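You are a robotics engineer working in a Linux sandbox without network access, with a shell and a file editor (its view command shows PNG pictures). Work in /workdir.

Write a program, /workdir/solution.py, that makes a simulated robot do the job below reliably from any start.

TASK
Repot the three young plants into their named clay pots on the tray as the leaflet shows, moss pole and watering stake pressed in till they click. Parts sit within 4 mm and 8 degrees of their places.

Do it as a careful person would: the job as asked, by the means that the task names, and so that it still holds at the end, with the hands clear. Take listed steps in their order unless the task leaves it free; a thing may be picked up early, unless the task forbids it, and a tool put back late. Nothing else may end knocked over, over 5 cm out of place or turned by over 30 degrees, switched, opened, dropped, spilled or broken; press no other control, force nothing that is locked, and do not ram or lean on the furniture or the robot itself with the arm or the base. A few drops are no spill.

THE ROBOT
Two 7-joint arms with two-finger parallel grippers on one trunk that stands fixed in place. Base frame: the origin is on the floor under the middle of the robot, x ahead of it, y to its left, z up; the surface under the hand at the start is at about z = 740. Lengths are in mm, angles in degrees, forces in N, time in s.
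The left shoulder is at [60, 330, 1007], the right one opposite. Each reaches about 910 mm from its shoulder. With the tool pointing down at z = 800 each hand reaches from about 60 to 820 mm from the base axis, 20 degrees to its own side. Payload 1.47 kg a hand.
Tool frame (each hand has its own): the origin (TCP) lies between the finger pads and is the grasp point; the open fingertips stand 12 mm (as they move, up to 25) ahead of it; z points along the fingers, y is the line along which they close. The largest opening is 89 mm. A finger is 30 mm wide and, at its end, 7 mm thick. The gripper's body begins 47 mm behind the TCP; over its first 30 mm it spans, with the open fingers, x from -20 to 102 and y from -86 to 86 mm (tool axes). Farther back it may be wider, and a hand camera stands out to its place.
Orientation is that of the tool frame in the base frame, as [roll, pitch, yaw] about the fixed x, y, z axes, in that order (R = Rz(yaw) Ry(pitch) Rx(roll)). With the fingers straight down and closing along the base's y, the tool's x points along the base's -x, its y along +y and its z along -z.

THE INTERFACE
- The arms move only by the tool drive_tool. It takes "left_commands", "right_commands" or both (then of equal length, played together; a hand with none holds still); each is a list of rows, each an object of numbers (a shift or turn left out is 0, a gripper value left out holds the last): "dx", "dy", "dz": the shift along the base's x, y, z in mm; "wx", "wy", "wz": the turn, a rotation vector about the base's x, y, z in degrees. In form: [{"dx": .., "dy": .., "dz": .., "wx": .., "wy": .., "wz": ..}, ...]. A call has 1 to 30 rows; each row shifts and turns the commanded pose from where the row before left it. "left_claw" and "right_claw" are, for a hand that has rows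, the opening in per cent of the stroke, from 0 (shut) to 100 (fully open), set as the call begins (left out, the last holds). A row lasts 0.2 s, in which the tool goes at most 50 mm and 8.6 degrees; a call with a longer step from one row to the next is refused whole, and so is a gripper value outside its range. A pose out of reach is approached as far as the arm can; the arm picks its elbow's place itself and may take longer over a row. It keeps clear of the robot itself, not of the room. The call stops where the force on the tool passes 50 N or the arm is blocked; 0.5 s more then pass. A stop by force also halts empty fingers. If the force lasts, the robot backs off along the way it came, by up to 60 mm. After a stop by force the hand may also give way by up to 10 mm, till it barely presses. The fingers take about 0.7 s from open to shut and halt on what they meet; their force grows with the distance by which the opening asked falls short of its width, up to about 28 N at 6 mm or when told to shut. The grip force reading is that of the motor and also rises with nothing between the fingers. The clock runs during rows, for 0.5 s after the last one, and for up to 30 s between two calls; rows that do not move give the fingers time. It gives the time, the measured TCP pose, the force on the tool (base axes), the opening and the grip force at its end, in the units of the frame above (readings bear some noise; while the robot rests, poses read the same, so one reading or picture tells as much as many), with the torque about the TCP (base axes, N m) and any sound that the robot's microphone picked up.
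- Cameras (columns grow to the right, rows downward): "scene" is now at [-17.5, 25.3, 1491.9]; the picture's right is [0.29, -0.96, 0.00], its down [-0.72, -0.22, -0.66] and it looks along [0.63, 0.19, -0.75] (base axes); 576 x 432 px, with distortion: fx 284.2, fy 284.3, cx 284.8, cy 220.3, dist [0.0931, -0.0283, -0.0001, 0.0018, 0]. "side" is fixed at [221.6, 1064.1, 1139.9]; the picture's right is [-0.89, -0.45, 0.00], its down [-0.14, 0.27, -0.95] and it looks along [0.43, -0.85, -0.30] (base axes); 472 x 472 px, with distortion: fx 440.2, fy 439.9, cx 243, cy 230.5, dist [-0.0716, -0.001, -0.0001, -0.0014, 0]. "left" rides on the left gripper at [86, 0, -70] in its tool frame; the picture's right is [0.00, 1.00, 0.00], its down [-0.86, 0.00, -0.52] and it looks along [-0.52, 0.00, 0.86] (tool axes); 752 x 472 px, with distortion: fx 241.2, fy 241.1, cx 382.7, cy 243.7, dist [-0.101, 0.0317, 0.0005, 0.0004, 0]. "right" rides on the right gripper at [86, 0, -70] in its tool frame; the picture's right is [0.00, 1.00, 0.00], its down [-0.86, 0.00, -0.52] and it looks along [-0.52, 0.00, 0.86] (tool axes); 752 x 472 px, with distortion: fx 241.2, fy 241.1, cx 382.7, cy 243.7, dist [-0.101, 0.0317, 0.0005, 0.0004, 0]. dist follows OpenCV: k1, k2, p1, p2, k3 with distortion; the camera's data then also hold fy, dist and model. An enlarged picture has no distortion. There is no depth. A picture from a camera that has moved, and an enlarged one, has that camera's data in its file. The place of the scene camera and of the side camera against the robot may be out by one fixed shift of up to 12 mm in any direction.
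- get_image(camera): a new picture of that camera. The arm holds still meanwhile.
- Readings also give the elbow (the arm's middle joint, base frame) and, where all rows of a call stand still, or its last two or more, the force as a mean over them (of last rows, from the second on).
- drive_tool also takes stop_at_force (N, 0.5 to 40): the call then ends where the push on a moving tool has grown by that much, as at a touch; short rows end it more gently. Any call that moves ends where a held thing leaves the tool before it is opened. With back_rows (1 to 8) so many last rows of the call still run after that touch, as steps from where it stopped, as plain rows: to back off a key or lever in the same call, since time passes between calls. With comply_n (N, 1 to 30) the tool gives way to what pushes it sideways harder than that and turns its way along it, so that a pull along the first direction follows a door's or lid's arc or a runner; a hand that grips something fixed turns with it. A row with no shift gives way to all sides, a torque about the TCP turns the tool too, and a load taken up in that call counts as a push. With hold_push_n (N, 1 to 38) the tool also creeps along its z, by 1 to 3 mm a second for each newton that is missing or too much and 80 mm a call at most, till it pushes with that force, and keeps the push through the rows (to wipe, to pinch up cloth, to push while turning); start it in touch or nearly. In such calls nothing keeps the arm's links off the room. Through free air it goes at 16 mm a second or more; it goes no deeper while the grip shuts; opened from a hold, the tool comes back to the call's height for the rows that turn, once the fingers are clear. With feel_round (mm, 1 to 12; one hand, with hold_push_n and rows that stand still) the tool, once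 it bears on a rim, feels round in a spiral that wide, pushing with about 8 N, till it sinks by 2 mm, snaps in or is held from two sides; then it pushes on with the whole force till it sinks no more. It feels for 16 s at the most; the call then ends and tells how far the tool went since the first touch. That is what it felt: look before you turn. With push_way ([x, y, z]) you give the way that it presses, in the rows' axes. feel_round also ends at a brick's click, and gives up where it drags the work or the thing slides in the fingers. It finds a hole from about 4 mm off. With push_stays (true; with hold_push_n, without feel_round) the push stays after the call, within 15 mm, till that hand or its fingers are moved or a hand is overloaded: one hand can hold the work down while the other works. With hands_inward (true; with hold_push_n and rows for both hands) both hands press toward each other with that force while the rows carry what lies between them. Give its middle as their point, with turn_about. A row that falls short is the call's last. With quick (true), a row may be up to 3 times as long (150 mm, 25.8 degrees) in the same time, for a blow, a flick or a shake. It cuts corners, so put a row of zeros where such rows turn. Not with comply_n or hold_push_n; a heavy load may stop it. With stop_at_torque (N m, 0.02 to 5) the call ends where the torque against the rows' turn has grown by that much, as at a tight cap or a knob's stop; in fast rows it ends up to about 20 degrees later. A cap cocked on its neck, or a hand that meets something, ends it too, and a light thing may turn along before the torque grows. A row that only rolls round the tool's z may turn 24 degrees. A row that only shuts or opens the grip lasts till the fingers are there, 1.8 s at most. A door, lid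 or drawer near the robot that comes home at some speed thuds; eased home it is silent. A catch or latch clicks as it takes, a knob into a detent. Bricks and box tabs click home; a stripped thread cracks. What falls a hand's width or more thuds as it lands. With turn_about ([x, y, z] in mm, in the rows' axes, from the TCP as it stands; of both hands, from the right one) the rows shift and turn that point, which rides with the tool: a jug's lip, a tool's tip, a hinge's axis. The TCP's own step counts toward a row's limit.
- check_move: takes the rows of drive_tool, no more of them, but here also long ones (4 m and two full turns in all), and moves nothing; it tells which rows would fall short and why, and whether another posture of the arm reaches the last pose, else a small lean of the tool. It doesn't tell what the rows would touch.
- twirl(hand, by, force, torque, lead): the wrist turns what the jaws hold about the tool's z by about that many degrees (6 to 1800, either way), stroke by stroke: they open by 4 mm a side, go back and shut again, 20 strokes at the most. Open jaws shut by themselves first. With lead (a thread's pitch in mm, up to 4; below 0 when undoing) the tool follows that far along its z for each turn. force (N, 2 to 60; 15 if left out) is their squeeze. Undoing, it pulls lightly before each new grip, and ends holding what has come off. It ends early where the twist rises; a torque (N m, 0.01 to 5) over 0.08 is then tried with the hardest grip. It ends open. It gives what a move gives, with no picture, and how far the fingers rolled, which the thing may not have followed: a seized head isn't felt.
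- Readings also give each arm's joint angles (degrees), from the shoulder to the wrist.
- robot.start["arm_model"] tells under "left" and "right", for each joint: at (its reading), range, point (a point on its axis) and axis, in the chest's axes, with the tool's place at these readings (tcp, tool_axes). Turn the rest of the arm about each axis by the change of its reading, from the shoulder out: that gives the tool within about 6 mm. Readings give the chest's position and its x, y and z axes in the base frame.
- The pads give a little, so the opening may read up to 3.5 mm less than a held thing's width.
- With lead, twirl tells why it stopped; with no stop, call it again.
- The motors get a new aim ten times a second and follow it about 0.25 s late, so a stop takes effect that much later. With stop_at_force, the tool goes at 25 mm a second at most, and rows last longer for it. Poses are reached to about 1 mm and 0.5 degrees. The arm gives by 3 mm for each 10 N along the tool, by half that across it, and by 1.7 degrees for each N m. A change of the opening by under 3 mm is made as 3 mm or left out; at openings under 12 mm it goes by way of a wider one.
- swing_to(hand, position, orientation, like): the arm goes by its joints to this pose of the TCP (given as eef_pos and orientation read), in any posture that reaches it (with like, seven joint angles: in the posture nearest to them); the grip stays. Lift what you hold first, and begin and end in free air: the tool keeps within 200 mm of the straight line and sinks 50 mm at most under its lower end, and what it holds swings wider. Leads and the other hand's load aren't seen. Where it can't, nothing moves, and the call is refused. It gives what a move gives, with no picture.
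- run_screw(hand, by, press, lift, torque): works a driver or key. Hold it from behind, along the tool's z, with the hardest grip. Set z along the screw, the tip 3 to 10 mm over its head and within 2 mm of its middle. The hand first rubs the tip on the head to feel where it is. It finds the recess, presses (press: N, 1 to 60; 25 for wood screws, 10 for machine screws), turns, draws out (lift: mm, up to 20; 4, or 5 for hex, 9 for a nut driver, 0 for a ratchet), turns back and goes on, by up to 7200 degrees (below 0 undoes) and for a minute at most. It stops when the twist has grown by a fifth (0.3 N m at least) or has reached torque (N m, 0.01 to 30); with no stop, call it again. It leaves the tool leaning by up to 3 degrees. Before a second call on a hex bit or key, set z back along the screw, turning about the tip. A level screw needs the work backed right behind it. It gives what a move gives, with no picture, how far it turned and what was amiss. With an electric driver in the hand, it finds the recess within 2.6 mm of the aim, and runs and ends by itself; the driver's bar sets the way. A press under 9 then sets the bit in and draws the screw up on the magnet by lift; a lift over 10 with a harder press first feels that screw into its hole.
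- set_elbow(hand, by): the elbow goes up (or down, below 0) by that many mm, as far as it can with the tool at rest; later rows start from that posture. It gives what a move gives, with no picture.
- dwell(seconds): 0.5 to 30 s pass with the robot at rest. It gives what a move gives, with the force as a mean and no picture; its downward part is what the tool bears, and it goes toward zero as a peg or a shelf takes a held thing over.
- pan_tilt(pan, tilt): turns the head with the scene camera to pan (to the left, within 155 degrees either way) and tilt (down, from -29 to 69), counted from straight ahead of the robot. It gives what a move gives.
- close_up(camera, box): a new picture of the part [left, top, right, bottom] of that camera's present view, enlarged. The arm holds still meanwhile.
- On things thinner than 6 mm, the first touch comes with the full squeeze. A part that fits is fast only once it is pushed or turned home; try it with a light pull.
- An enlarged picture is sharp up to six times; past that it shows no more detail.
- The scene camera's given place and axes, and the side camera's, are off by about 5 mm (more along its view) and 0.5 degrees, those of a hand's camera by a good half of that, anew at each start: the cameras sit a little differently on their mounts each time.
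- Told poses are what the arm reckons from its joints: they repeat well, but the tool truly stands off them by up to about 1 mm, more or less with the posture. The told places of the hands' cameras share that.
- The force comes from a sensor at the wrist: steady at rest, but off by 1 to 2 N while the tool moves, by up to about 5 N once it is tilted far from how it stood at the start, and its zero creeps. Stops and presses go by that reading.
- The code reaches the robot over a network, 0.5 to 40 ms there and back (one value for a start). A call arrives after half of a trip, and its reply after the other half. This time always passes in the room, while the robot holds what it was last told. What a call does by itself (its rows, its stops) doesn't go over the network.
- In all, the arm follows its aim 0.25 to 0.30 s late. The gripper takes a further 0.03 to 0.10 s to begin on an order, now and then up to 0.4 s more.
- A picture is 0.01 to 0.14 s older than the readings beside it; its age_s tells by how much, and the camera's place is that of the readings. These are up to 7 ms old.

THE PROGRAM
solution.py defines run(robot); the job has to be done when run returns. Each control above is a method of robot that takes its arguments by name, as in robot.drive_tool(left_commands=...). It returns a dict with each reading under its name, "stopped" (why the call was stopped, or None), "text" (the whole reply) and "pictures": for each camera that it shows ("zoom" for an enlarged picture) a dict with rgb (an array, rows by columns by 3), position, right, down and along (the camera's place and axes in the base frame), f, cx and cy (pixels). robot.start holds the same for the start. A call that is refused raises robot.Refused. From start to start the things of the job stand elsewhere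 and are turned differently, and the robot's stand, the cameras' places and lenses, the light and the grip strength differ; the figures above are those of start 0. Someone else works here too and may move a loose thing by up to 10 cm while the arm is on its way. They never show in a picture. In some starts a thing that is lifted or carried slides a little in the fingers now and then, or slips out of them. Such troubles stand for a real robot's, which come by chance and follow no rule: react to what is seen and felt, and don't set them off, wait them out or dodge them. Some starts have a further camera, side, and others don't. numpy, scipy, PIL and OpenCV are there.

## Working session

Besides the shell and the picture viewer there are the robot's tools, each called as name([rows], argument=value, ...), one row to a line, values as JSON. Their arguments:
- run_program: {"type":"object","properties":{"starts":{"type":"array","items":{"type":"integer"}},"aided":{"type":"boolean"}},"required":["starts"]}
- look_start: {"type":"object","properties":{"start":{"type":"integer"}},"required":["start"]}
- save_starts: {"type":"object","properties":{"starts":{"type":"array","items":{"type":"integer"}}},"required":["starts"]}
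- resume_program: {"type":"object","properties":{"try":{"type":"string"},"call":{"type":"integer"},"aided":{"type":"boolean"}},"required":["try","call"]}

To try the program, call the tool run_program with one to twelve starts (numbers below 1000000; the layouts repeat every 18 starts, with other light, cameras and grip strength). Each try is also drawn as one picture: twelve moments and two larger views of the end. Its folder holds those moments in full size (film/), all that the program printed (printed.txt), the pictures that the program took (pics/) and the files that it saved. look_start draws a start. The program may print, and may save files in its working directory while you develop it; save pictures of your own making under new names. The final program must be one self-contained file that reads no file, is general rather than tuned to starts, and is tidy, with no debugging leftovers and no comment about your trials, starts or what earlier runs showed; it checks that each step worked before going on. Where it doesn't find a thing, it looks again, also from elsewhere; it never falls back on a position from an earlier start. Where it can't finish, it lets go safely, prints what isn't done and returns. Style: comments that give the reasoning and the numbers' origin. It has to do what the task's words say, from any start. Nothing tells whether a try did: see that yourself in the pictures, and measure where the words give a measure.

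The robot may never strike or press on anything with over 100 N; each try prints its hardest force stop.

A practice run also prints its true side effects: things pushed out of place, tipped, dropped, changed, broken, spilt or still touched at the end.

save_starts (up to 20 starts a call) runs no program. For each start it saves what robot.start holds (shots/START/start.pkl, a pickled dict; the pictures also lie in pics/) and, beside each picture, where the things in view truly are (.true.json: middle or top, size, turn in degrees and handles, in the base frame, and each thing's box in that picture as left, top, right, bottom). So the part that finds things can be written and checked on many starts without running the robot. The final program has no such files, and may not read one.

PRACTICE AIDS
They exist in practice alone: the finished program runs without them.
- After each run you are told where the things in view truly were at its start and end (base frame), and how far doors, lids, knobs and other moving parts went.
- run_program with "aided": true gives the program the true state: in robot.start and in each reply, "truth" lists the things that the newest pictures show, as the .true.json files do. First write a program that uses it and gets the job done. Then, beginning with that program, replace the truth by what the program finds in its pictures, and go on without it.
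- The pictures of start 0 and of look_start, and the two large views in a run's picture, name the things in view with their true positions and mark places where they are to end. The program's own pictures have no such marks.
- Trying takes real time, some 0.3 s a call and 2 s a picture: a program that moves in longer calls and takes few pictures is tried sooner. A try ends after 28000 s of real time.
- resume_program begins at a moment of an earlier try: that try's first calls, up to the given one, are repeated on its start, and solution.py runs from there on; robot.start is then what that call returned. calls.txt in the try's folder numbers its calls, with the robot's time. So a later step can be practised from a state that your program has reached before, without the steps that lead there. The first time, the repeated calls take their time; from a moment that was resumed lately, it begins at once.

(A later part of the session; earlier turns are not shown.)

```bash
cd /workdir && cat src/72_mount.py src/74_finding.py src/76_survey.py
```

```text
# ---------------------------------------------------------------- the hand cameras' mounts

# The mount as given; the true one is a few millimetres off it, anew at each start.
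MOUNT = pose((86.3, 0, -70.3), Rotation.from_rotvec((-24.41, -24.41, 87.58), degrees=True).as_matrix())


def finger_outline():
    """Edges of the fully open fingers (dark on whatever lies behind) in the tool frame, measured on pictures."""
    edges = np.vstack([line_edge(a, b, across, -LIGHT, count) for a, b, across, count in (
        ((-8.9, 44.4, 10.05), (11.1, 44.4, 10.05), (0, -1, 1), 12), ((-13.6, 44.4, 4.1), (-13.6, 44.4, -23.9), (-1, -1, 0), 16),
        ((16.3, 51.4, 5.1), (16.3, 51.4, -1.9), (1, 1, 0), 6), ((15.7, 52.95, -7.9), (15.7, 52.9, -25.9), (1, 1, 0), 12),
        ((14.9, 47.5, 10.6), (14.9, 50, 10.6), (0, 0, 1), 5), ((7.1, 71.1, -39.9), (7.1, 79.8, -48.9), (0, 1, 1), 12))])
    return np.vstack([edges, edges * np.r_[[1, -1, 1] * 3, 1, 1, 1]])


def true_mount(picture):
    """The camera's pose on the tool, from where its picture shows the open fingers."""
    edges, view = finger_outline(), View(picture, MOUNT)
    ticks = np.arange(-8, 8.1, 0.8)
    shifts = np.stack(np.meshgrid(ticks, ticks, ticks), -1).reshape(-1, 3)
    pixels, normal = view.pixels(edges[:, :3] + shifts[:, None]), edge_normals(view, np.eye(4), edges)[2]
    score = np.clip((view.colours(pixels + 2 * normal) - view.colours(pixels - 2 * normal)) @ LIGHT, -0.1, 0.3).sum(1)
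    fingers, _ = fit_outline([(view, edges)], pose(shifts[score.argmax()]), (2, 2, 2, 0, 0, 0), (1.2, 1.0))
    return inverse(fingers) @ MOUNT


# ---------------------------------------------------------------- finding the parts in pictures

Fix = namedtuple("Fix", "T match count")
FAR_ABOVE = 2000 * UP


def screens_of(things, but):
    """The things as balls so large that no ray slips through between them."""
    return np.vstack([Thing.screens] + [placed(thing.T, thing.balls * (1, 1, 1, 3))[0] for thing in things
                                        if thing is not but and thing.T is not None])


def sights_of(views, thing, T, others=(), held=False):
    """For each view, that part of the thing's outline at T which nothing hides."""
    screens = np.vstack([placed(T, thing.screens)[0], screens_of(others, thing)])
    outlines = [thing.outline(apply(inverse(T), view.eye)) for view in views]
    return [(view, outline[view.shows(apply(T, outline[:, :3]), screens) & (held | (outline[:, 2] >= thing.sunk))])
            for view, outline in zip(views, outlines)]


def trial_turns(thing, T, turn, step):
    """Yaws so close that no point of the thing moves by more than one and a half steps between them."""
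    pitch = np.degrees(1.5 * step / np.abs(thing.cloud @ T[:2, :3].T).max())
    return [0.0] if thing.round else np.linspace(-turn, turn, 2 * int(turn / pitch) + 3)


def locate(views, thing, T, others, span=12.0, turn=8.0):
    """The thing within span (mm) of T, at the same height and turned about the vertical by turn (degrees) at most.
    The count tells how many edge points are in sight."""
    step = max(span / 12, 1.0)
    for stage in ("search", "fit"):
        sights = sights_of(views, thing, T, others)
        count = sum(len(outline) for _, outline in sights)
        if count < 20:
            return Fix(T, 0.0, count)
        if stage == "search":
            T = search(sights, T, span, step, trial_turns(thing, T, turn, step))[0]
    rolls = 4 * is_fallen(T)
    return Fix(*fit_outline(sights, T, (4, 4, rolls / 4, rolls, rolls, 4 * (not thing.round)), (2.0 * step, 2.0, 1.5)), count)


def hunt(views, thing, others, around, span, turn=0.0, count=3, known=()):
    """All the places within span of around where the thing matches, the best first. Those in known are always tried."""
    outline, starts = thing.outline(FAR_ABOVE), [T for T in known if T is not None]
    for group in [views] + [[view] for view in views] * thing.round:
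        starts += search([(view, outline) for view in group], around, span, 2.5, trial_turns(thing, around, turn, 3.5), count)
    fixes = [locate(views, thing, T, others, 6.0, 5.0) for T in apart(starts, lambda T: T, 6.0)]
    return apart(sorted((fix for fix in fixes if fix.match > thing.sure), key=merit, reverse=True), lambda fix: fix.T, 40.0)


def hunt_fallen(views, plant, others, around, span):
    """The places where the plant matches lying on its side. Its root ball is sought first, which looks the same
    however it has rolled."""
    def ball_of(outline):
        return outline[outline[:, 2] < 72]

    def fitted(T, part, spread):
        sights = [(view, part(outline)) for view, outline in sights_of(views, plant, T, others)]
        return Fix(*fit_outline(sights, T, spread, (12, 6, 3), apply(T, 35 * UP)), sum(len(outline) for _, outline in sights))

    around = around @ Plant.FALLEN
    outline = ball_of(plant.outline(FAR_ABOVE @ around[:3, :3]))
    starts = search([(view, outline) for view in views], around, span, 5.0, range(0, 360, 15), 40)
    balls = [fitted(T, ball_of, (8, 8, 0, 0, 0, 15)) for T in starts]
    fixes = [fitted(ball.T @ upright(0, 0, 0, roll), np.array, (4, 4, 1, 6, 6, 6))
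             for ball in sorted(balls, key=merit)[-3:] for roll in range(0, 360, 15)]
    return [locate(views, plant, fix.T, others, 4.0, 2.0) for fix in sorted(fixes, key=merit)[-2:]]


def merit(fix):
    """A match counts for less where little of the thing is in sight."""
    return fix.match * fix.count / (fix.count + 15)


def apart(entries, pose_of, distance):
    kept = []
    for entry in entries:
        if all(norm((pose_of(entry) - pose_of(other))[:2, 3]) > distance for other in kept):
            kept.append(entry)
    return kept


def warmth(views, T):
    """Red over blue on the far inner wall of a pot at T: most for terracotta, least for slate."""
    wall, tones = circle_edge(47, 91, WARM), []
    for view in views:
        points = apply(T, wall[~facing(apply(inverse(T), view.eye), wall, -0.1), :3])
        tones += list(view.colours(view.pixels(points[view.shows(points)])) @ WARM)
    return np.median(tones) if tones else 0.0


def slots(views, T):
    """A disc's twelve dark slots as a wave round its top: the yaw nearest to that of T, and the depth in the clearest view."""
    points = np.vstack([ring(radius, Disc.THICK, 120) for radius in (16, 18, 20, 22)])
    wave, sums = np.exp(12j * np.arctan2(points[:, 1], points[:, 0])), [0j]
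    for view in views:
        seen = view.shows(apply(T, points))
        if seen.sum() > 100:
            light = view.colours(view.pixels(apply(T, points[seen]))) @ LIGHT
            sums.append(np.mean((np.median(light) - light).clip(-0.3, 0.5) * wave[seen]))
    return yaw_of(T) + np.degrees(np.angle(sum(sums))) / 12, np.abs(sums).max()


def is_disc(views, fix):
    """By outline and slots together, as a soft picture shows little of the slots. More is asked for in a pot,
    whose bare floor has a disc's outline too."""
    return fix.match > 0.6 and fix.match + 20 * slots(views, fix.T)[1] > (1.28 if fix.T[2, 3] > BENCH + 3 else 1.0)


def label_yaw(view, pot, others):
    """A pot's yaw (0 to 180) from the print on its collar: there the colour changes sharply from degree to degree."""
    aside = np.arange(-74.0, 75)
    angles = bearing(view.eye - pot.at) + aside
    points = pot.at + np.array([[54.4 * heading(angle) + z * UP for angle in angles] for z in (89, 90.5, 92, 93.5)])
    colours = view.colours(view.pixels(points))
    # Toward the pot's sides the letters crowd together and blur: less change is asked for there, and it counts for less.
    frontal = np.cos(np.radians(aside)) ** 2
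    change = np.linalg.norm(np.gradient(colours, axis=1), axis=-1).mean(0) / (0.04 + 0.12 * frontal)
    seen = frontal * view.shows(points[1], screens_of(others, pot))
    printed = np.minimum(ndimage.grey_closing(change, 5), 1) * seen
    # With the letters closed over, the paper is a band that is bluer than any of the pots; it ends 41 degrees from its middle.
    paper = ndimage.grey_closing(colours[..., 2], (1, 9)).mean(0)
    rise = np.clip(ndimage.correlate1d(paper, [-1, -1, 0, 1, 1]) / 0.6, -1, 1) * ndimage.minimum_filter1d(seen, 5)
    yaws = np.arange(180.0)
    off_middle = wrap(angles - yaws[:, None] - 90, 180)
    ends = -np.sign(off_middle) * (np.abs(np.abs(off_middle) - 41) < 1.5)
    score = (np.abs(off_middle) < pot.lettering) @ (printed - 0.45 * seen) + 3 * ends @ rise
    return yaws[ndimage.gaussian_filter1d(score, 1.5, mode="wrap").argmax()]


def track(view, thing, hold):
    """The held thing's pose in the tool's frame, in which the view is given too. It may have slid along the pads
    or swivelled between them, a plant held by stub and stalk by up to 16 degrees. A cane's lean shows only at its lower end."""
    def fitted(slide, turn):
        T = nudged(hold, np.r_[slide, turn].astype(float), np.zeros(3))
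        T, _ = fit_outline(sights, T, (5, 1, 5, swivel, swivel, swivel), (5.0, 3.0, 1.5), np.zeros(3))
        return Fix(T, match(sights, T), len(sights[0][1]))

    def worth(fix):
        return fix.match - 0.004 * norm(fix.T[:3, 3] - hold[:3, 3])

    sights, still = sights_of([view], thing, hold, held=True), np.zeros(3)
    swivel = 0.2 if thing.round and np.sum(sights[0][1][:, 2] < 45) < 10 else thing.swivel
    slides = [still, (0, 0, 6), (0, 0, -6), (6, 0, 0), (-6, 0, 0), *np.outer((-12, -19, -26), hold[:3, 2])]
    turns = [*3 * np.eye(3), *-3 * np.eye(3), *[(0, turn, 0) for turn in (-6, -4.5, -1.5, 1.5, 4.5, 6)]] if swivel > 1 else []
    best = max([fitted(slide, still) for slide in slides] + [fitted(still, turn) for turn in turns], key=worth)
    if isinstance(thing, Plant) and best.match < 0.5:
        turns = product((-7, 0, 7), (-15, -10, -5, 0, 5, 10, 15), (-6, 0, 6))
        best = max([best] + [fitted(*change) for change in product((still, -12 * hold[:3, 2]), turns)], key=worth)
    sights = sights_of([view], thing, best.T, held=True)
    return Fix(*fit_outline(sights, best.T, (2, 0.5, 2, *[swivel / 2] * 3), (2.0, 1.2), np.zeros(3)), best.count)


class Survey:
    """Finds every part afresh in pictures from overhead. What stands as it did keeps its pose, which was taken from closer."""

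    MIDDLE, SPAN = upright(610, 150, BENCH), (310, 570)

    def __init__(self, bench, views):
        self.bench, self.views = bench, views
        self.old, self.seen = {thing: thing.T for thing in bench.things}, {}
        self.riders = [thing for thing in bench.things if thing.T is not None and bench.tray.T is not None
                       and thing is not bench.tray and Tray.bears(bench.tray.T, thing.at)]

    def others(self, thing):
        """Parts of the same kind are left out: at their old places they would hide the very thing that is sought."""
        return [other for other in self.bench.things if type(other) is not type(thing)]

    def near(self, thing, T, guess):
        """Within what fits from overhead are off by: 6.5 mm, 10 among the leaves on the tray, and 12 degrees for a plant,
        2 for the long parts."""
        period, angle = (360, 12) if isinstance(thing, Plant) else (180, 180 if thing.round else 2)
        distance = 10 if thing in self.riders else 6.5
        return (guess is not None and norm((T - guess)[:3, 3]) < distance
                and abs(wrap(norm(turn_between(T, guess)), period)) < angle)

    def take(self, thing, T, *guesses):
        self.seen[thing] = T
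        thing.T = None if T is None else next((guess for guess in (self.old[thing], *guesses) if self.near(thing, T, guess)), T)

    def find_one(self, thing, around, span, turn, count=3):
        fixes = hunt(self.views, thing, self.others(thing), around, span, turn, count, [self.old[thing]])
        self.take(thing, fixes[0].T if fixes else None)

    def grounded(self, T):
        return upright(*T[:2, 3], BENCH + Tray.FLOOR * Tray.bears(self.bench.tray.T, T[:3, 3]), yaw_of(T))

    def name_pots(self):
        """A pot that stands where one stood is that one; the rest go by their colours."""
        pots = self.bench.pots
        places = sorted((self.grounded(pot.T) for pot in pots), key=lambda T: -warmth(self.views, T))
        order = max(permutations(places), key=lambda order: sum(self.near(pot, T, self.old[pot]) for pot, T in zip(pots, order)))
        for pot, T in zip(pots, order):
            self.take(pot, T)

    def find_among(self, things, holders):
        """Each thing is tried where it was, at its home and in the holders; the best matches are served first.
        A plant that is in none of these may have been turned there, or stand or lie anywhere on the bench."""
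        places = {thing: [T for T in (self.old[thing], self.bench.home(thing)[1], *holders) if T is not None] for thing in things}
        found = {}
        for turn in (12, 180):
            trials = []
            for thing in things:
                if thing not in found:
                    others = self.others(thing)
                    fixes = [locate(self.views, thing, T, others, 10, turn)
                             for T in places[thing] if turn < 180 or not is_fallen(T)]
                    if turn == 180 and isinstance(thing, Plant):
                        fixes += hunt(self.views, thing, others, self.MIDDLE, self.SPAN, turn)
                        fixes += hunt_fallen(self.views, thing, others, self.MIDDLE, self.SPAN)
                    trials += [(thing, fix) for fix in fixes if fix.match > thing.sure]
            for thing, fix in sorted(trials, key=lambda trial: -merit(trial[1])):
                if thing not in found and all(norm((fix.T - T)[:2, 3]) > 30 for T in found.values()):
                    found[thing] = fix.T
        for thing in things:
            self.take(thing, found.get(thing), *places[thing])

    def find_discs(self):
        """A disc that was seen in its pot from close by is taken to be there still. The others are shared out from
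        left to right."""
        discs, loose = self.bench.discs, []
        others = self.others(discs[0])
        for disc in discs:
            fix, old = locate(self.views, disc, self.bench.home(disc)[1], others, 5), self.old[disc]
            if is_disc(self.views, fix) or old is not None and old[2, 3] > BENCH + 7:
                self.take(disc, self.bench.home(disc)[1])
            else:
                loose.append(disc)
        fixes = hunt(self.views, discs[0], others, self.MIDDLE, self.SPAN, 0, 6, [disc.T for disc in loose]) if loose else []
        poses = [self.grounded(upright(*fix.T[:3, 3], slots(self.views, fix.T)[0])) for fix in fixes
                 if is_disc(self.views, fix) and all(norm((fix.T - pot.T)[:2, 3]) > 40 for pot in self.bench.pots)][:len(loose)]
        for disc, T in zip(loose, sorted(poses, key=lambda T: -T[1, 3]) + [None] * 3):
            self.take(disc, T)

    def missing(self):
        """Does the search, and gives the parts that it didn't find. Later stages need the earlier ones."""
        bench, pots = self.bench, self.bench.pots
        fixes = hunt(self.views, pots[0], self.others(pots[0]), self.MIDDLE, self.SPAN, 0, 5, [pot.T for pot in pots])
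        for pot, T in zip(pots, [fix.T for fix in fixes] + [None] * 3):
            pot.T = T
        self.find_one(bench.pack, upright(650, -100, BENCH), (250, 330), 90)
        self.find_one(bench.block, self.MIDDLE, self.SPAN, 90, 6)
        self.find_one(bench.tray, upright(700, 150, BENCH, -90), (200, 350), 35)
        self.find_one(bench.leaflet, upright(840, 300, BENCH, -90), (80, 250), 20)
        missing = [thing for thing in (*pots, bench.pack, bench.block, bench.tray, bench.leaflet) if thing.T is None]
        if missing:
            return missing
        for thing in self.riders:
            self.old[thing] = bench.tray.T @ inverse(self.old[bench.tray]) @ self.old[thing]
        self.old[bench.tray] = bench.tray.T
        self.name_pots()
        self.find_among(bench.plants, [bench.pack.cup(k) @ upright(0, 0, 0, turn) for k in (-1, 0, 1) for turn in (0, 180)])
        if all(plant.T is not None for plant in bench.plants):
            self.find_among(bench.canes, [bench.block.hole(k) for k in (-1, 1)])
        self.find_discs()
        return [thing for thing in bench.things if thing.T is None]
```

```bash
cd /workdir && cat src/78_eyes.py src/45_fit.py; cat t73.py t76.py t80.py fault_tail.py creep_tail.py log_tail.py
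```

```text
class Eyes:
    """Takes the pictures, and keeps the model of the bench true to them."""

    # Where the hands look down from, as (hand, x, y); the second round only where something is missing.
    POSTS = (((0, 500, 450), (0, 500, 130), (1, 540, -150)), ((0, 450, 620), (0, 640, 290), (1, 640, 20), (1, 480, -330)))

    def __init__(self, job):
        self.job, self.robot, self.bench = job, job.robot, job.bench
        self.mounts = {hand: true_mount(job.state["pictures"][hand.name]) for hand in job.hands}
        self.faint, self.unread = set(), set()

    @staticmethod
    def picture(reply):
        return next(iter(reply["pictures"].values()))

    def look(self, hand, load=None):
        """A new picture, with its camera placed in the base frame and in the tool's."""
        picture = self.picture(self.robot.get_image(camera=hand.name))
        mount, balls = self.mounts[hand], hand_balls(round(hand.opening))
        others = placed(inverse(hand.tool), screens_of(self.bench.things, load))[0]
        return View(picture, hand.tool @ mount, placed(hand.tool, balls)[0]), View(picture, mount, np.vstack([balls, others]))

    def survey(self):
        survey = Survey(self.bench, [])
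        for posts in self.POSTS:
            for k, x, y in posts:
                hand = self.job.hands[k]
                # Leaning by 24 degrees, the hand has its camera look nearly straight down.
                self.job.lead(hand, hand.kinematics.postures(pose((x, y, 1150), tool_axes(0, 24, 180)))[0])
                hand.set_claw(Hand.STROKE)
                survey.views.append(self.look(hand)[0])
            missing = survey.missing()
            if not missing:
                break
        moved = {thing for thing in self.bench.things if thing.T is not survey.old[thing]}
        self.faint -= moved
        self.unread |= moved & set(self.bench.pots)
        if missing:
            raise Trouble("not to be found: " + ", ".join(thing.name for thing in missing))
        # In their pots the plants stand apart, and their yaws show best from overhead. A cane goes round with its plant.
        for plant in self.bench.plants:
            if self.bench.is_home(plant, 15, 180):
                cane, plant.T = self.bench.cane_in(plant), upright(*plant.at, yaw_of(survey.seen[plant]))
                if cane:
                    cane.T = self.bench.home(cane)[1]

    def read_labels(self):
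        """The head sees the collars from the side. Its place is known less well, so each pot is sought anew in its picture."""
        pots = [pot for pot in self.bench.pots if pot in self.unread]
        if not pots:
            return
        self.job.park_both()
        self.job.state = self.robot.pan_tilt(pan=12, tilt=48)
        whole = View(self.picture(self.robot.get_image(camera="scene")))
        size = np.array(whole.tone.shape[1::-1])
        for pot in pots:
            middle = pot.at + Pot.HEIGHT / 2 * UP
            half = size * max(75 / whole.scale(middle) / size[1], 1 / 12)
            centre = np.clip(whole.pixels(middle), half, size - half)
            box = [int(edge) for edge in (*centre - half, *centre + half)]
            view = View(self.picture(self.robot.close_up(camera="scene", box=box)))
            fix = locate([view], pot, pot.T, self.bench.things, 42)
            if fix.match > 0.4:
                view.place = shifted(view.place, pot.at - fix.T[:3, 3])
                pot.T = upright(*pot.at, label_yaw(view, pot, self.bench.things))
                self.unread.remove(pot)

    def check(self, view, thing, span, enough, doubt=0.0):
        """Looks for a standing part round its last place, and corrects that: fully where enough edge points are in sight.
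        A picture may err by 2.5 mm; the share doubt of that much is not believed. Gives the number of those points
        if the part is there, minus that if it is gone, and 0 if the picture doesn't tell."""
        fix = locate([view], thing, thing.T, self.bench.things, span, 3 if thing is self.bench.tray else 10)
        if fix.count < 25 or fix.match < thing.sure:
            return -fix.count * (fix.count >= 25 and fix.match < 0.7 * thing.sure)
        if isinstance(thing, Cane) and fix.count < 100 and norm((view.eye - thing.at)[:2]) > 80:
            # Seen from the side with its foot hidden, its distance is a guess.
            return fix.count
        yaw, depth = slots([view], fix.T) if isinstance(thing, Disc) else (0, 0)
        seen = upright(*fix.T[:3, 3], yaw) if depth > 0.02 else fix.T
        change = np.linalg.norm(apply(seen, thing.cloud) - thing.points(), axis=1).mean()
        share = min((fix.count - 20) / (enough - 20), 1) * (1 - doubt * 2.5 / max(change, 2.5))
        thing.T = Leg(thing.T, seen, True).at([share])[0]
        return fix.count

    def first_alarm(self, thing):
        """An alarm is raised once. If the survey then finds the part where it was, it is merely hard to see from close by."""
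        first = thing not in self.faint
        self.faint.add(thing)
        return first

    def miss(self, thing):
        if self.first_alarm(thing):
            raise Trouble(f"the {thing.name} is not where it was")

    def find(self, hand, thing, span):
        if self.check(self.look(hand)[0], thing, span, 30) < 0:
            self.miss(thing)

    def seek(self, hand, move):
        """A part that has slipped is looked for under the hand, so that the hand's way out can lead round it."""
        thing, view = move.thing, self.look(hand)[0]
        below = upright(*thing.at[:2], BENCH, yaw_of(thing.T))
        places = ((below, 70), (move.source, 15), (shifted(move.target, -thing.drop * move.final * UP), 15))
        fix = max((locate([view], thing, T, self.bench.things, span, 40) for T, span in places), key=merit)
        seen = is_disc([view], fix) if isinstance(thing, Disc) else fix.match > thing.sure
        thing.T = fix.T if seen else below

    def has_slid(self, hand, thing):
        """Whether a part that was just lifted sits so badly that it had better be taken anew."""
        fix = track(self.look(hand, thing)[1], thing, hand.hold)
        if fix.count < 25 or fix.match > thing.sure and norm((fix.T - hand.hold)[:3, 3]) < 13:
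            return False
        return self.first_alarm(thing)

    def watch(self, hand, holder):
        """Looks how the load sits in the fingers, and where its holder is. The load may hide most of that; then the tray
        vouches for it."""
        view, inner = self.look(hand, hand.load)
        fix = track(inner, hand.load, hand.hold)
        if isinstance(hand.load, Plant) and fix.count >= 25 and fix.match < 0.7 * hand.load.sure:
            hand.report_slide()
        if fix.match > hand.load.sure and fix.count >= 25:
            slid = norm((fix.T - hand.hold)[:3, 3]) > hand.load.noise or norm(turn_between(fix.T, hand.hold)) > 3
            # Of a change that may be mere noise, each picture adds a third of the shift between the pads.
            hand.hold = fix.T if slid else shifted(hand.hold, (fix.T @ inverse(hand.hold))[:3, 3] / 3)
            hand.load.T = hand.tool @ hand.hold
        if holder is not None:
            evidence = self.check(view, holder, 12, 60, 0.25 if holder is self.bench.tray else 0.5)
            if -80 < evidence <= 0 and holder is not self.bench.tray:
                support = self.check(view, self.bench.tray, 12, 60, 1.0)
                evidence = support if support > 0 else evidence + support
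            if evidence < -35:
                self.miss(holder)


# ---------------------------------------------------------------- fitting known outlines to pictures
# An outline is an array of rows: a point, the direction of the edge, the outward direction across it, and the
# kind of contrast: weights on (inside - outside) of the log red, green and blue; with ANY, every change counts.

LIGHT, WARM, GREEN, TEAL, ANY = np.array([(1 / 3, 1 / 3, 1 / 3), (1, 0, -1), (-0.5, 1, -0.5), (-1, 0.6, 0.4), (0, 0, 0)])
NO_EDGES = np.zeros((0, 12))


def circle_edge(radius, z, kind, count=48, centre=(0, 0)):
    outward = ring(1.0, 0.0, count)
    return np.c_[ring(radius, z, count, centre), np.cross(UP, outward), outward, np.tile(kind, (count, 1))]


def line_edge(start, end, across, kind, count=12):
    start, end = np.array(start, float), np.array(end, float)
    return np.c_[np.linspace(start, end, count), np.tile(np.r_[unit(end - start), across, kind], (count, 1))]


def box_edges(length, width, z, kind, corner=4.0, spacing=8.0):
    sides = [(np.array(d), a, b) for d, a, b in (((1, 0, 0), length, width), ((-1, 0, 0), length, width),
                                                 ((0, 1, 0), width, length), ((0, -1, 0), width, length))]
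    return np.vstack([line_edge(*(d * a / 2 + way * (b / 2 - corner) * np.cross(UP, d) + z * UP for way in (1, -1)), d, kind,
                                int(b / spacing)) for d, a, b in sides])


def flank_edges(eye, foot, top, kind, count=12, centre=(0, 0)):
    """The two sides of an upright cone, (radius, z) at its foot and top, as seen from eye."""
    (r0, z0), (r1, z1) = foot, top
    middle = np.array([*centre, 0.0])
    cosine = (r0 + (r1 - r0) * (eye[2] - z0) / (z1 - z0)) / max(norm((eye - middle)[:2]), 1e-6)
    if abs(cosine) > 0.9:
        return NO_EDGES
    sides = [heading(bearing(eye - middle) + way * np.degrees(np.arccos(cosine))) for way in (1, -1)]
    return np.vstack([line_edge(middle + r0 * d + z0 * UP, middle + r1 * d + z1 * UP, d, kind, count) for d in sides])


def facing(eye, edges, flare=0.0):
    """Which edges have their wall turned to the eye. The wall widens upward by flare (mm a mm)."""
    return np.sum((eye - edges[:, :3]) * (edges[:, 6:9] - flare * UP), 1) > 0


def contrast(change, kind):
    return np.where(np.any(kind, axis=-1), np.sum(change * kind, -1), np.linalg.norm(change, axis=-1) / np.sqrt(3))


def edge_normals(view, T, outline):
    """The outline's pixels, and there the edge's direction and its outward normal."""
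    points = apply(T, outline[:, :3])
    pixels = view.pixels(points)
    tangent, across = (view.pixels(points + 0.3 * outline[:, k:k + 3] @ T[:3, :3].T) - pixels for k in (3, 6))
    normal = unit(tangent)[:, ::-1] * (1, -1)
    return pixels, unit(tangent), normal * np.where(np.sum(normal * across, 1) < 0, -1, 1)[:, None]


def find_edges(view, T, outline, reach):
    """The nearest clear edge within reach pixels of each point of the outline: (pixel, normal, found)."""
    pixels, tangent, normal = edge_normals(view, T, outline)
    steps = np.arange(-reach - 2.0, reach + 2.1)
    along = pixels[:, None] + steps[None, :, None] * normal[:, None]
    colour = sum(view.colours(along + k * tangent[:, None]) for k in (-1.5, 0, 1.5)) / 3
    strength = contrast(colour[:, :-2] - colour[:, 2:], outline[:, None, 9:])
    before, here, after = strength[:, :-2], strength[:, 1:-1], strength[:, 2:]
    # 0.03 is about three times the grain; past 0.3 a stronger edge is no likelier to be the right one.
    peak = (here >= before) & (here > after) & (here > 0.03)
    merit = np.where(peak, np.sqrt(np.clip(here, 0, 0.3)) * np.exp(-(steps[2:-2] / reach) ** 2), 0)
    best = np.arange(len(merit)), merit.argmax(1)
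    a, b, c = before[best], here[best], after[best]
    offset = steps[2:-2][best[1]] + np.clip(0.5 * (a - c) / np.minimum(a - 2 * b + c, -1e-9), -0.5, 0.5)
    return pixels + offset[:, None] * normal, normal, merit.max(1) > 0


def match(sights, T):
    """From 0 to 1, how much of the outlines has a clear edge of the right kind under it."""
    marks = []
    for view, outline in sights:
        pixels, _, normal = edge_normals(view, T, outline)
        gap = np.clip(1.2 / view.scale(T[:3, 3]), 1.5, 3.0)
        change = view.colours(pixels - gap * normal) - view.colours(pixels + gap * normal)
        marks.append(np.clip((contrast(change, outline[:, 9:]) - 0.04) / 0.1, 0, 1))
    marks = np.concatenate(marks)
    return float(marks.sum() / max(len(marks), 1))


def nudged(T, change, pivot):
    """T shifted by change[:3] and turned by change[3:] (degrees, base axes) about the point pivot."""
    turn = Rotation.from_rotvec(np.radians(change[3:])).as_matrix()
    return pose(pivot + change[:3] + turn @ (T[:3, 3] - pivot), turn @ T[:3, :3])


def fit_outline(sights, T, spread, reaches, pivot=None):
    """Moves T till each (view, outline) of sights lies on its picture's edges. spread is how far each of the six
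    freedoms may be off (mm, degrees about pivot); reaches are the search widths in mm, round by round.
    Gives the pose and the share of the outline that met an edge."""
    sights = [(view, outline) for view, outline in sights if len(outline)]
    pivot = T[:3, 3] if pivot is None else pivot
    spread, change = np.maximum(np.array(spread, float), 1e-3), np.zeros(6)
    for reach in reaches:
        now, matches = nudged(T, change, pivot), []
        for view, outline in sights:
            size = view.scale(apply(now, outline[:, :3].mean(0)))
            target, normal, found = find_edges(view, now, outline, int(np.clip(np.ceil(reach / size), 2, 60)))
            matches.append((view, outline[found, :3], target[found], normal[found], size))
        if sum(len(match[1]) for match in matches) < 12:
            return T, 0.0

        def misses(trial):
            """In pixels, but no finer than the half millimetre to which the outlines are known."""
            at = nudged(T, trial, pivot)
            return np.concatenate([np.sum((view.pixels(apply(at, points)) - target) * normal, 1) * size / max(size, 0.5)
                                   for view, points, target, normal, size in matches])

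        for softness in reach * np.array([1.2, 0.6, 0.3]):
            miss = misses(change)
            slope = np.stack([(misses(change + 0.02 * step) - miss) / 0.02 for step in np.eye(6)], 1)
            weight = 0.25 / (1 + (miss / max(softness, 1.2)) ** 2) ** 2
            change = change - np.linalg.solve(slope.T @ (slope * weight[:, None]) + np.diag(spread ** -2.0),
                                              slope.T @ (weight * miss) + change / spread ** 2)
    T = nudged(T, change, pivot)
    return T, match(sights, T)


def search(sights, T, span, step, turns=(0.0,), count=1):
    """Tries the outlines at every shift of T within span (x, y) and every one of the turns, on the pictures laid flat
    at the edges' heights. Gives the count best poses: starts for a fit that are free of false edges nearby."""
    half, gap = np.ceil(np.asarray(span) * np.ones(2) / step).astype(int), max(0.9 * step, 1.5)
    scores = np.zeros((len(turns), *(2 * half + 1)), np.float32)
    axes = np.array([(rot_z(turn) @ T[:3, :3])[:2].T for turn in turns]) / step
    for view, outline in sights:
        heights = (outline[:, :3] @ T[2, :3] / step).round()
        levels, members = np.unique(np.c_[heights, outline[:, 9:]], axis=0, return_inverse=True)
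        for k, (z, *kind) in enumerate(levels):
            edges = outline[members.ravel() == k]
            cells = np.round(np.stack([(edges[:, :3] + way * gap * edges[:, 6:9]) @ axes for way in (-1, 1)], 2)).astype(int)
            low, high = cells.min((0, 1, 2)), cells.max((0, 1, 2))
            grid = np.stack(np.meshgrid(*map(np.arange, low - half, high + half + 1), [z], indexing="ij"), -1)[:, :, 0]
            plan = view.colours(view.pixels(step * grid + T[:3, 3])) @ np.float32(kind if any(kind) else LIGHT)
            for score, pairs in zip(scores, cells - low):
                for pair in pairs:
                    change = np.subtract(*(plan[i:i + score.shape[0], j:j + score.shape[1]] for i, j in pair))
                    score += np.clip(change if any(kind) else np.abs(change), -0.15, 0.25)
    best = scores.max(0)
    peaks = np.argwhere(best == ndimage.maximum_filter(best, int(30 / step) | 1))
    peaks = peaks[np.argsort(-best[tuple(peaks.T)])[:count]]
    yaws = np.array(turns)[scores.argmax(0)]
    return [pose(T[:3, 3] + step * np.r_[peak - half, 0], rot_z(yaws[tuple(peak)]) @ T[:3, :3]) for peak in peaks]
from t70 import *
def lean_fit(v,pot,ring_T,others):
    R=[]
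    for az in (None,*range(0,360,45)):
        T=ring_T if az is None else nudged(ring_T,np.r_[4*heading(az)+4*UP,6.3*np.cross(heading(az),UP)],ring_T[:3,3])
        for reaches in ((5,3,2),(2,1.5)):
            s=sights_of([v],pot,T,others); T,m=fit_outline(s,T,(4,4,.5,.3,.3,0),reaches)
        R.append((m,az,T,len(s[0][1])))
    up=R[0]; ti=max(R[1:],key=lambda r:r[0])
    T=max(R,key=lambda r:r[0])[2]; Tf,mf=fit_outline(sights_of([v],pot,T,others),T,(4,4,3,5,5,0),(3,2,1.5))
    return 'up %.2f/%d %s tilted %.2f az %d %s | free %.2f lean %.1f z %.1f'%(up[0],up[3],(up[2]-ring_T)[:2,3].round(),ti[0],ti[1],(ti[2]-ring_T)[:2,3].round(),mf,lean_of(Tf),Tf[2,3]-ring_T[2,3]),up[0]-ti[0],lean_of(Tf),norm((up[2]-ring_T)[:2,3])
b=Bench()
for n in (46,95,120,144,150,166,169):
    p,mount,tool=raw('044_start82',n); v=View(p,tool@mount,placed(tool,hand_balls(26))[0])
    for k,y in enumerate((365,230,95)):
        if (n,k) in ((46,0),(95,1),(120,2)) or k==1 and n>95: print(n,k,lean_fit(v,b.pots[k],upright(720,y,744),[])[0])
A=[]
for f in sorted(glob.glob('runs/04[135]*/data.pkl')):
    D=pickle.load(open(f,'rb'))
    for i,d in enumerate(D['data']):
        if d['thing'] in (3,4,5) and d['tag']=='out':
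            d,b,v,tool=setup(D,i); pot=b.things[d['thing']]
            if not b.is_home(pot,15,180): continue
            r=lean_fit(v,pot,b.home(pot)[1],b.things); A.append((*r[1:],f[5:16],i,r[0]))
A.sort(); print(len(A)); [print(*a[3:]) for a in A[:6]]
print('lean pct',np.percentile([a[1] for a in A],[50,90,97,100]),'off pct',np.percentile([a[2] for a in A],[50,90,97,100]))
from t10 import *
def chain_for(N,dis):
    f=Fake(N); j=Job(f); b=j.bench; fill(b,truth(N))
    for t in (*b.pots,*b.discs,*b.plants[1:]): t.T=b.home(t)[1]
    m=b.plants[0]; D=m.grip_table()[2]
    for k,v in dis.items(): D[k]=v
    t0=time.time(); ms=j.plan(m)
    return ' '.join(describe(x)+'(%.0f)'%Planner(b,m).access(x.k,x.target,True)[0] for x in ms)+' %.0fs'%(time.time()-t0)
for N in range(int(sys.argv[1]),18,2): print(N,'%-42s'%chain_for(N,{}),'|',chain_for(N,{0:0,1:0,2:12,3:12,5:9}),flush=True)
from t10 import *
for N in map(int,sys.argv[1:]):
    f=Fake(N); j=Job(f); b=j.bench; fill(b,truth(N))
    for t in (*b.pots,*b.discs,*b.plants[1:]): t.T=b.home(t)[1]
    m=b.plants[0]; home=b.home(m)[1]; L=j.hands[0]; out=[]
    for hold in (((2,),84,180,105,14,0,4.5,0),((3,),77,180,105,14,0,7,0),((3,),70,180,100,13,0,7,0)):
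      m.holds=[hold]; m.table=None; s=''
      for way in (70,50,35):
        Planner.WAY=way; m.T=upright(560,380,740,-90); P=Planner(b,m); ms=P.moves([(L,0)],m.T,[home])
        if not ms: s+=' --'; continue
        mv=ms[0][1]; k=L.kinematics; put=mv.put_poses()
        s+=' %d%d'%(np.isfinite(k.best(put[2][None],12.)[4].min()),P.rehearsed(mv))
      out.append(s+(' c%.0f'%ms[0][0] if ms else ''))
    print(N,' | '.join(out),flush=True)

RNG=np.random.default_rng(0); FAULTED=set()
_bring=Job.bring
def bring(j,p):
    global RNG
    if isinstance(p,Plant) and p not in FAULTED:
        if not FAULTED: RNG=np.random.default_rng(int(abs(p.at[0]*100)))
        FAULTED.add(p); pl=Planner(j.bench,p); mode=MODES[RNG.integers(len(MODES))]
        spots=[T for T in pl.spots if pl.others.gaps(np.array([[(*T[:2,3],BENCH+60,60)]]),floor=False)[0]>39 and T[0,3]<600]
        spots=[spots[i] for i in RNG.permutation(len(spots))[:40]]
        for m in pl.chain(j.ready_hands(),p.T,spots,0,np.inf,20):
            m.final=False; say('######## FAULT',mode,p.name); j.pick(m); j.carry(m); h=m.hand
            if mode=='topple':
                r=j.routers(h)[0]; foot=p.at.copy()
                for a in RNG.permutation(24)*15:
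                    G=pose(foot,rot(np.cross(UP,heading(a)),55))@pose(-foot)
                    legs=[Leg(h.tool,G@h.tool,True)]; r.set_ends([h.tool],0)
                    lie=upright(*foot[:2],BENCH,a)@Plant.FALLEN
                    if r.clear(legs) and r.trace(h.angles,legs) is not None and pl.others.gaps(placed(lie,np.array([(0,0,z,45.) for z in(40,120,200)])),floor=False)[0]>5:
                        say('  toward',round(wrap(a-yaw_of(p.T)))); h.follow(legs,(20,5)); h.load=None; h.set_claw(85); j.state=j.robot.dwell(seconds=2); p.T=lie
                        h.feel(h.tool@pose((0,0,-60)),8.); raise Trouble('fault '+p.name)
            h.load=None; h.set_claw(h.opening+9); h.call([{}]); h.set_claw(0); h.load=p; say('  op after',h.opening); h.call([{}])
            j.put(m)
    _bring(j,p)
Job.bring=bring
wrapm(Eyes,'seek',tag('seek'),lambda r,c,e,h,m:say('    seek p%d'%(len(LOG)-1),true_pose(m.thing)))
wrapm(Job,'set_down',lambda j,m:say('    set_down',head()))
MODES=['topple','topple','drop']


CAND=[(44,85,110,11,7),(51,89,113,10,7),(51,89,113,10,10),(51,85,110,10,7),(48,87,113,11,10),(51,89,116,11,13),(43,75,101,10,7),(51,75,101,10,7),(51,75,103,10,10),(53,87,112,10,9)]
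def _run(robot):
    job=Job(robot); b=job.bench; job.eyes.survey(); m=b.plants[0]; left=job.hands[0]
    Bench.is_home=lambda *a,**k:False
    def spots(): 
        S=[upright(*T[:3,3],-70) for T in Planner(b,m).spots if yaw_of(T)==0 and T[0,3]>450]
        return sorted(S,key=lambda T:norm(T[:2,3]-(560,100)))[:8]
    for move in Planner(b,m).choose(job.ready_hands(),spots()[:3]):
        if Planner(b,m).renewed(move): move.final=False; job.pick(move); job.put(move)
    usual=m.holds; carry=Job.carry
    def shake(s,move):
        h=move.hand; h0=h.hold; t0=s.state['t']; base=h.tool; o0=h.opening; out=[]
        up=shifted(base,60*UP); h.glide(up)
        for n in range(2):
            for d,a in (((-30,60,40),-25),((0,-20,0),10),((-30,60,40),-25),((0,0,0),0)):
                h.follow([Leg(h.tool,pose(up[:3,3]+d,rot_z(a)@up[:3,:3]))],(32.,7.))
            f=track(s.eyes.look(h,h.load)[1],m,h0); t=[t for t in SPY.truth if 'monstera' in t['name']]
            out.append('t%d m%.2f %s %s op%.1f tr %s'%(s.state['t']-t0,f.match,(f.T@inverse(h0))[:3,3].round().astype(int),turn_between(h0,f.T).round(1),h.opening-o0,t and (t[0]['tilt'],round(wrap(t[0]['yaw']-yaw_of(h.tool@h0))))))
            if f.match>.42: h.hold=f.T
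        say('CREEP',CUR,'o%.1f'%o0,' | '.join(out)); carry(s,move)
    Job.carry=shake
    for CUR in CAND*2:
        az,tilt,h,be,lean=CUR; m.holds=[((az,),tilt,180,h,be,0,lean,0)]; m.table=None
        try:
            ms=Planner(b,m).chain([(left,0)],m.T,spots(),0,np.inf,20)
            if not ms: say('CREEP',CUR,'no plan'); continue
            ms[0].final=False; job.pick(ms[0]); job.put(ms[0])
        except Trouble:
            Job.carry=carry; job.free_hands(); job.eyes.survey(); m.holds=usual; m.table=None
            if is_fallen(m.T): job.stand_up(m)
            for move in Planner(b,m).choose(job.ready_hands(),spots()[:3]):
                if Planner(b,m).renewed(move): move.final=False; job.pick(move); job.put(move)
            Job.carry=shake
    job.withdraw()


import pickle, time, traceback
def lean_of(T): return np.degrees(np.arccos(np.clip(T[2, 2], -1, 1)))
LOG=[]; CALLS=[]; OUT=open('log.txt','w')
def say(*a): print(*a,file=OUT,flush=True)
NAMES=['tray','pack','block','terracotta w','cream w','slate w','disc','disc','disc','monstera','money','ear','pole','stake']
class Spy:
    def __init__(s,r): s.r=r; s.start=r.start; s.Refused=r.Refused; s.truth=r.start.get('truth'); s.job=None
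    def __getattr__(s,n):
        def f(**k):
            r=getattr(s.r,n)(**k); s.truth=r.get('truth'); j=s.job
            CALLS.append(dict(name=n,args={a:b for a,b in k.items() if 'commands' not in a},hand=[a[0] for a in k if 'commands' in a],**{a:b for a,b in r.items() if a not in('pictures','truth')}))
            if n in('get_image','close_up'):
                LOG.append(dict(tag=TAG[0],cam=k['camera'],call=len(CALLS),thing=j.move and j.bench.things.index(j.move.thing),pic=list(r['pictures'].values())[0],truth=r.get('truth') or [],state={a:b for a,b in j.state.items() if a not in('pictures','truth')},belief=[t.T for t in j.bench.things],load=[(h.load and j.bench.things.index(h.load),h.hold,h.gape) for h in j.hands]))
            h=[l for l in r['text'].split('\n') if l.startswith('heard')]
            if h: say('   HEARD',h,len(CALLS))
            if r.get('stopped') and 'as was asked' not in r['stopped']: say('   STOP',len(CALLS),r['stopped'][:150])
            return r
        return f
TAG=['']
def true_pose(thing):
    j=SPY.job; k=j.bench.things.index(thing)
    c=[t for t in SPY.truth or [] if k<14 and NAMES[k] in t['name'] and 'cedar' not in t['name']]
    if not c or thing.T is None: return ''
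    t=min(c,key=lambda t:norm(np.array(t['centre'][:2])-thing.at[:2]))
    T=upright(*t['centre'][:2],t['foot_top_z'][0],t['yaw'])@pose((0,9.2*isinstance(thing,Plant),0))
    per=360/len(thing.turns) if k>2 else 180
    return 'err %s y%d%s'%((thing.at-T[:3,3]).round().astype(int),round(wrap(yaw_of(thing.T)-t['yaw'],per)) if k<12 else 0,' TILT %s'%t['tilt'] if t['tilt']>1 else '')
def wrapm(cls,name,before=None,after=None):
    g=getattr(cls,name); static=isinstance(cls.__dict__[name],staticmethod)
    def f(*a,**k):
        c=before(*a,**k) if before else None
        r=g(*a,**k)
        if after: after(r,c,*a,**k)
        return r
    setattr(cls,name,staticmethod(f) if static else f)
def tag(t): return lambda *a,**k:TAG.__setitem__(0,t)
def head(): return 'c%d t%d'%(len(CALLS),SPY.job.state['t'])
def pk(j,m):
    g=m.grip; say('---',m.thing.name,m.hand.name,'az %d tilt %d %s'%(bearing(g[:3,2]),180-lean_of(g),'t' if g[2,0]>0 else ''),'final' if m.final else 'STOPOVER %s'%m.target[:2,3],head())
wrapm(Job,'grasp',pk)
wrapm(Job,'straighten',lambda j,p:say('### straighten',p.name,round(j.bench.skew(p),1),true_pose(p)),lambda r,c,j,p:say('### after',round(j.bench.skew(p),1)))
wrapm(Job,'pick',None,lambda r,c,j,m:say('  lifted',head(),'op',m.hand.opening,'gf',m.hand.reading('grasp_force')))
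wrapm(Eyes,'find',lambda e,h,t,s:TAG.__setitem__(0,{15:'entry',6:'grasp',10:'out'}[s]))
wrapm(Eyes,'watch',lambda e,h,o:(TAG.__setitem__(0,'near'),h.hold)[1],lambda r,c,e,h,o:say('    load m %.2f'%LAST[0].match,('SLID %s %s'%((h.hold-c)[:3,3].round(1),turn_between(c,h.hold).round(1))) if norm((h.hold-c)[:3,3])>1.5 or norm(turn_between(c,h.hold))>.1 else '',true_pose(h.load)))
_track=track
def track(v,t,h):
    f=_track(v,t,h); LAST[:]=[f,h]; return f
LAST=[]
wrapm(Eyes,'has_slid',tag('lift'),lambda r,c,e,h,t:say('    lift p%d'%(len(LOG)-1),'SLID!' if r else '','m %.2f/%d'%(LAST[0].match,LAST[0].count),(LAST[0].T-LAST[1])[:3,3].round(1),turn_between(LAST[1],LAST[0].T).round(0)))
wrapm(Eyes,'check',lambda e,v,t,*a:t.T,lambda r,c,e,v,t,*a:say('   ',TAG[0],'p%d'%(len(LOG)-1),t.name[:12],'ev',r,'moved',(t.T-c)[:2,3].round(1),'y%.0f'%wrap(yaw_of(t.T)-yaw_of(c)),true_pose(t)))
wrapm(Eyes,'survey',lambda e:(TAG.__setitem__(0,'over'),say('=== survey',head())),lambda r,c,e:say('  ',head(),'open',[e.bench.things.index(t) for t in e.job.open_parts()],'skew',[round(float(e.bench.skew(p)),1) for p in e.bench.plants],[true_pose(p) for p in e.bench.plants],[t.at[:2].round().astype(int).tolist() for t in e.bench.things]))
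wrapm(Eyes,'read_labels',lambda e:(TAG.__setitem__(0,'label'),[p.T for p in e.bench.pots],len(e.unread))[1:],lambda r,c,e:c[1] and say('=== labels',head(),[round(wrap(yaw_of(p.T)-yaw_of(T),180)) for p,T in zip(e.bench.pots,c[0])],[round(wrap(yaw_of(p.T)-yaw_of(e.bench.tray.T),180)) for p in e.bench.pots],'unread',len(e.unread)))
def fl(r,c,h,goal,force,step=5.):
    if r or step<=3: say('    feel',force,'stop' if r else 'free','short',(h.tool-goal)[:3,3].round(1),'F',h.reading('contact_force'),'c%d'%len(CALLS))
wrapm(Hand,'feel',None,fl)
_ti=Trouble.__init__
def ti(s,*a): _ti(s,*a); say('!!! TROUBLE',*a,head())
Trouble.__init__=ti
_ji=Job.__init__
def ji(s,r): SPY.job=s; _ji(s,r)
Job.__init__=ji
_run=run
def run(robot):
    global SPY
    SPY=Spy(robot)
    try: _run(SPY)
    except Exception: traceback.print_exc(file=OUT); print(traceback.format_exc()[-400:])
    say('END',head(),'cpu',round(time.process_time()))
    pickle.dump(dict(start=robot.start,data=LOG,calls=CALLS),open('data.pkl','wb')); OUT.close()
```

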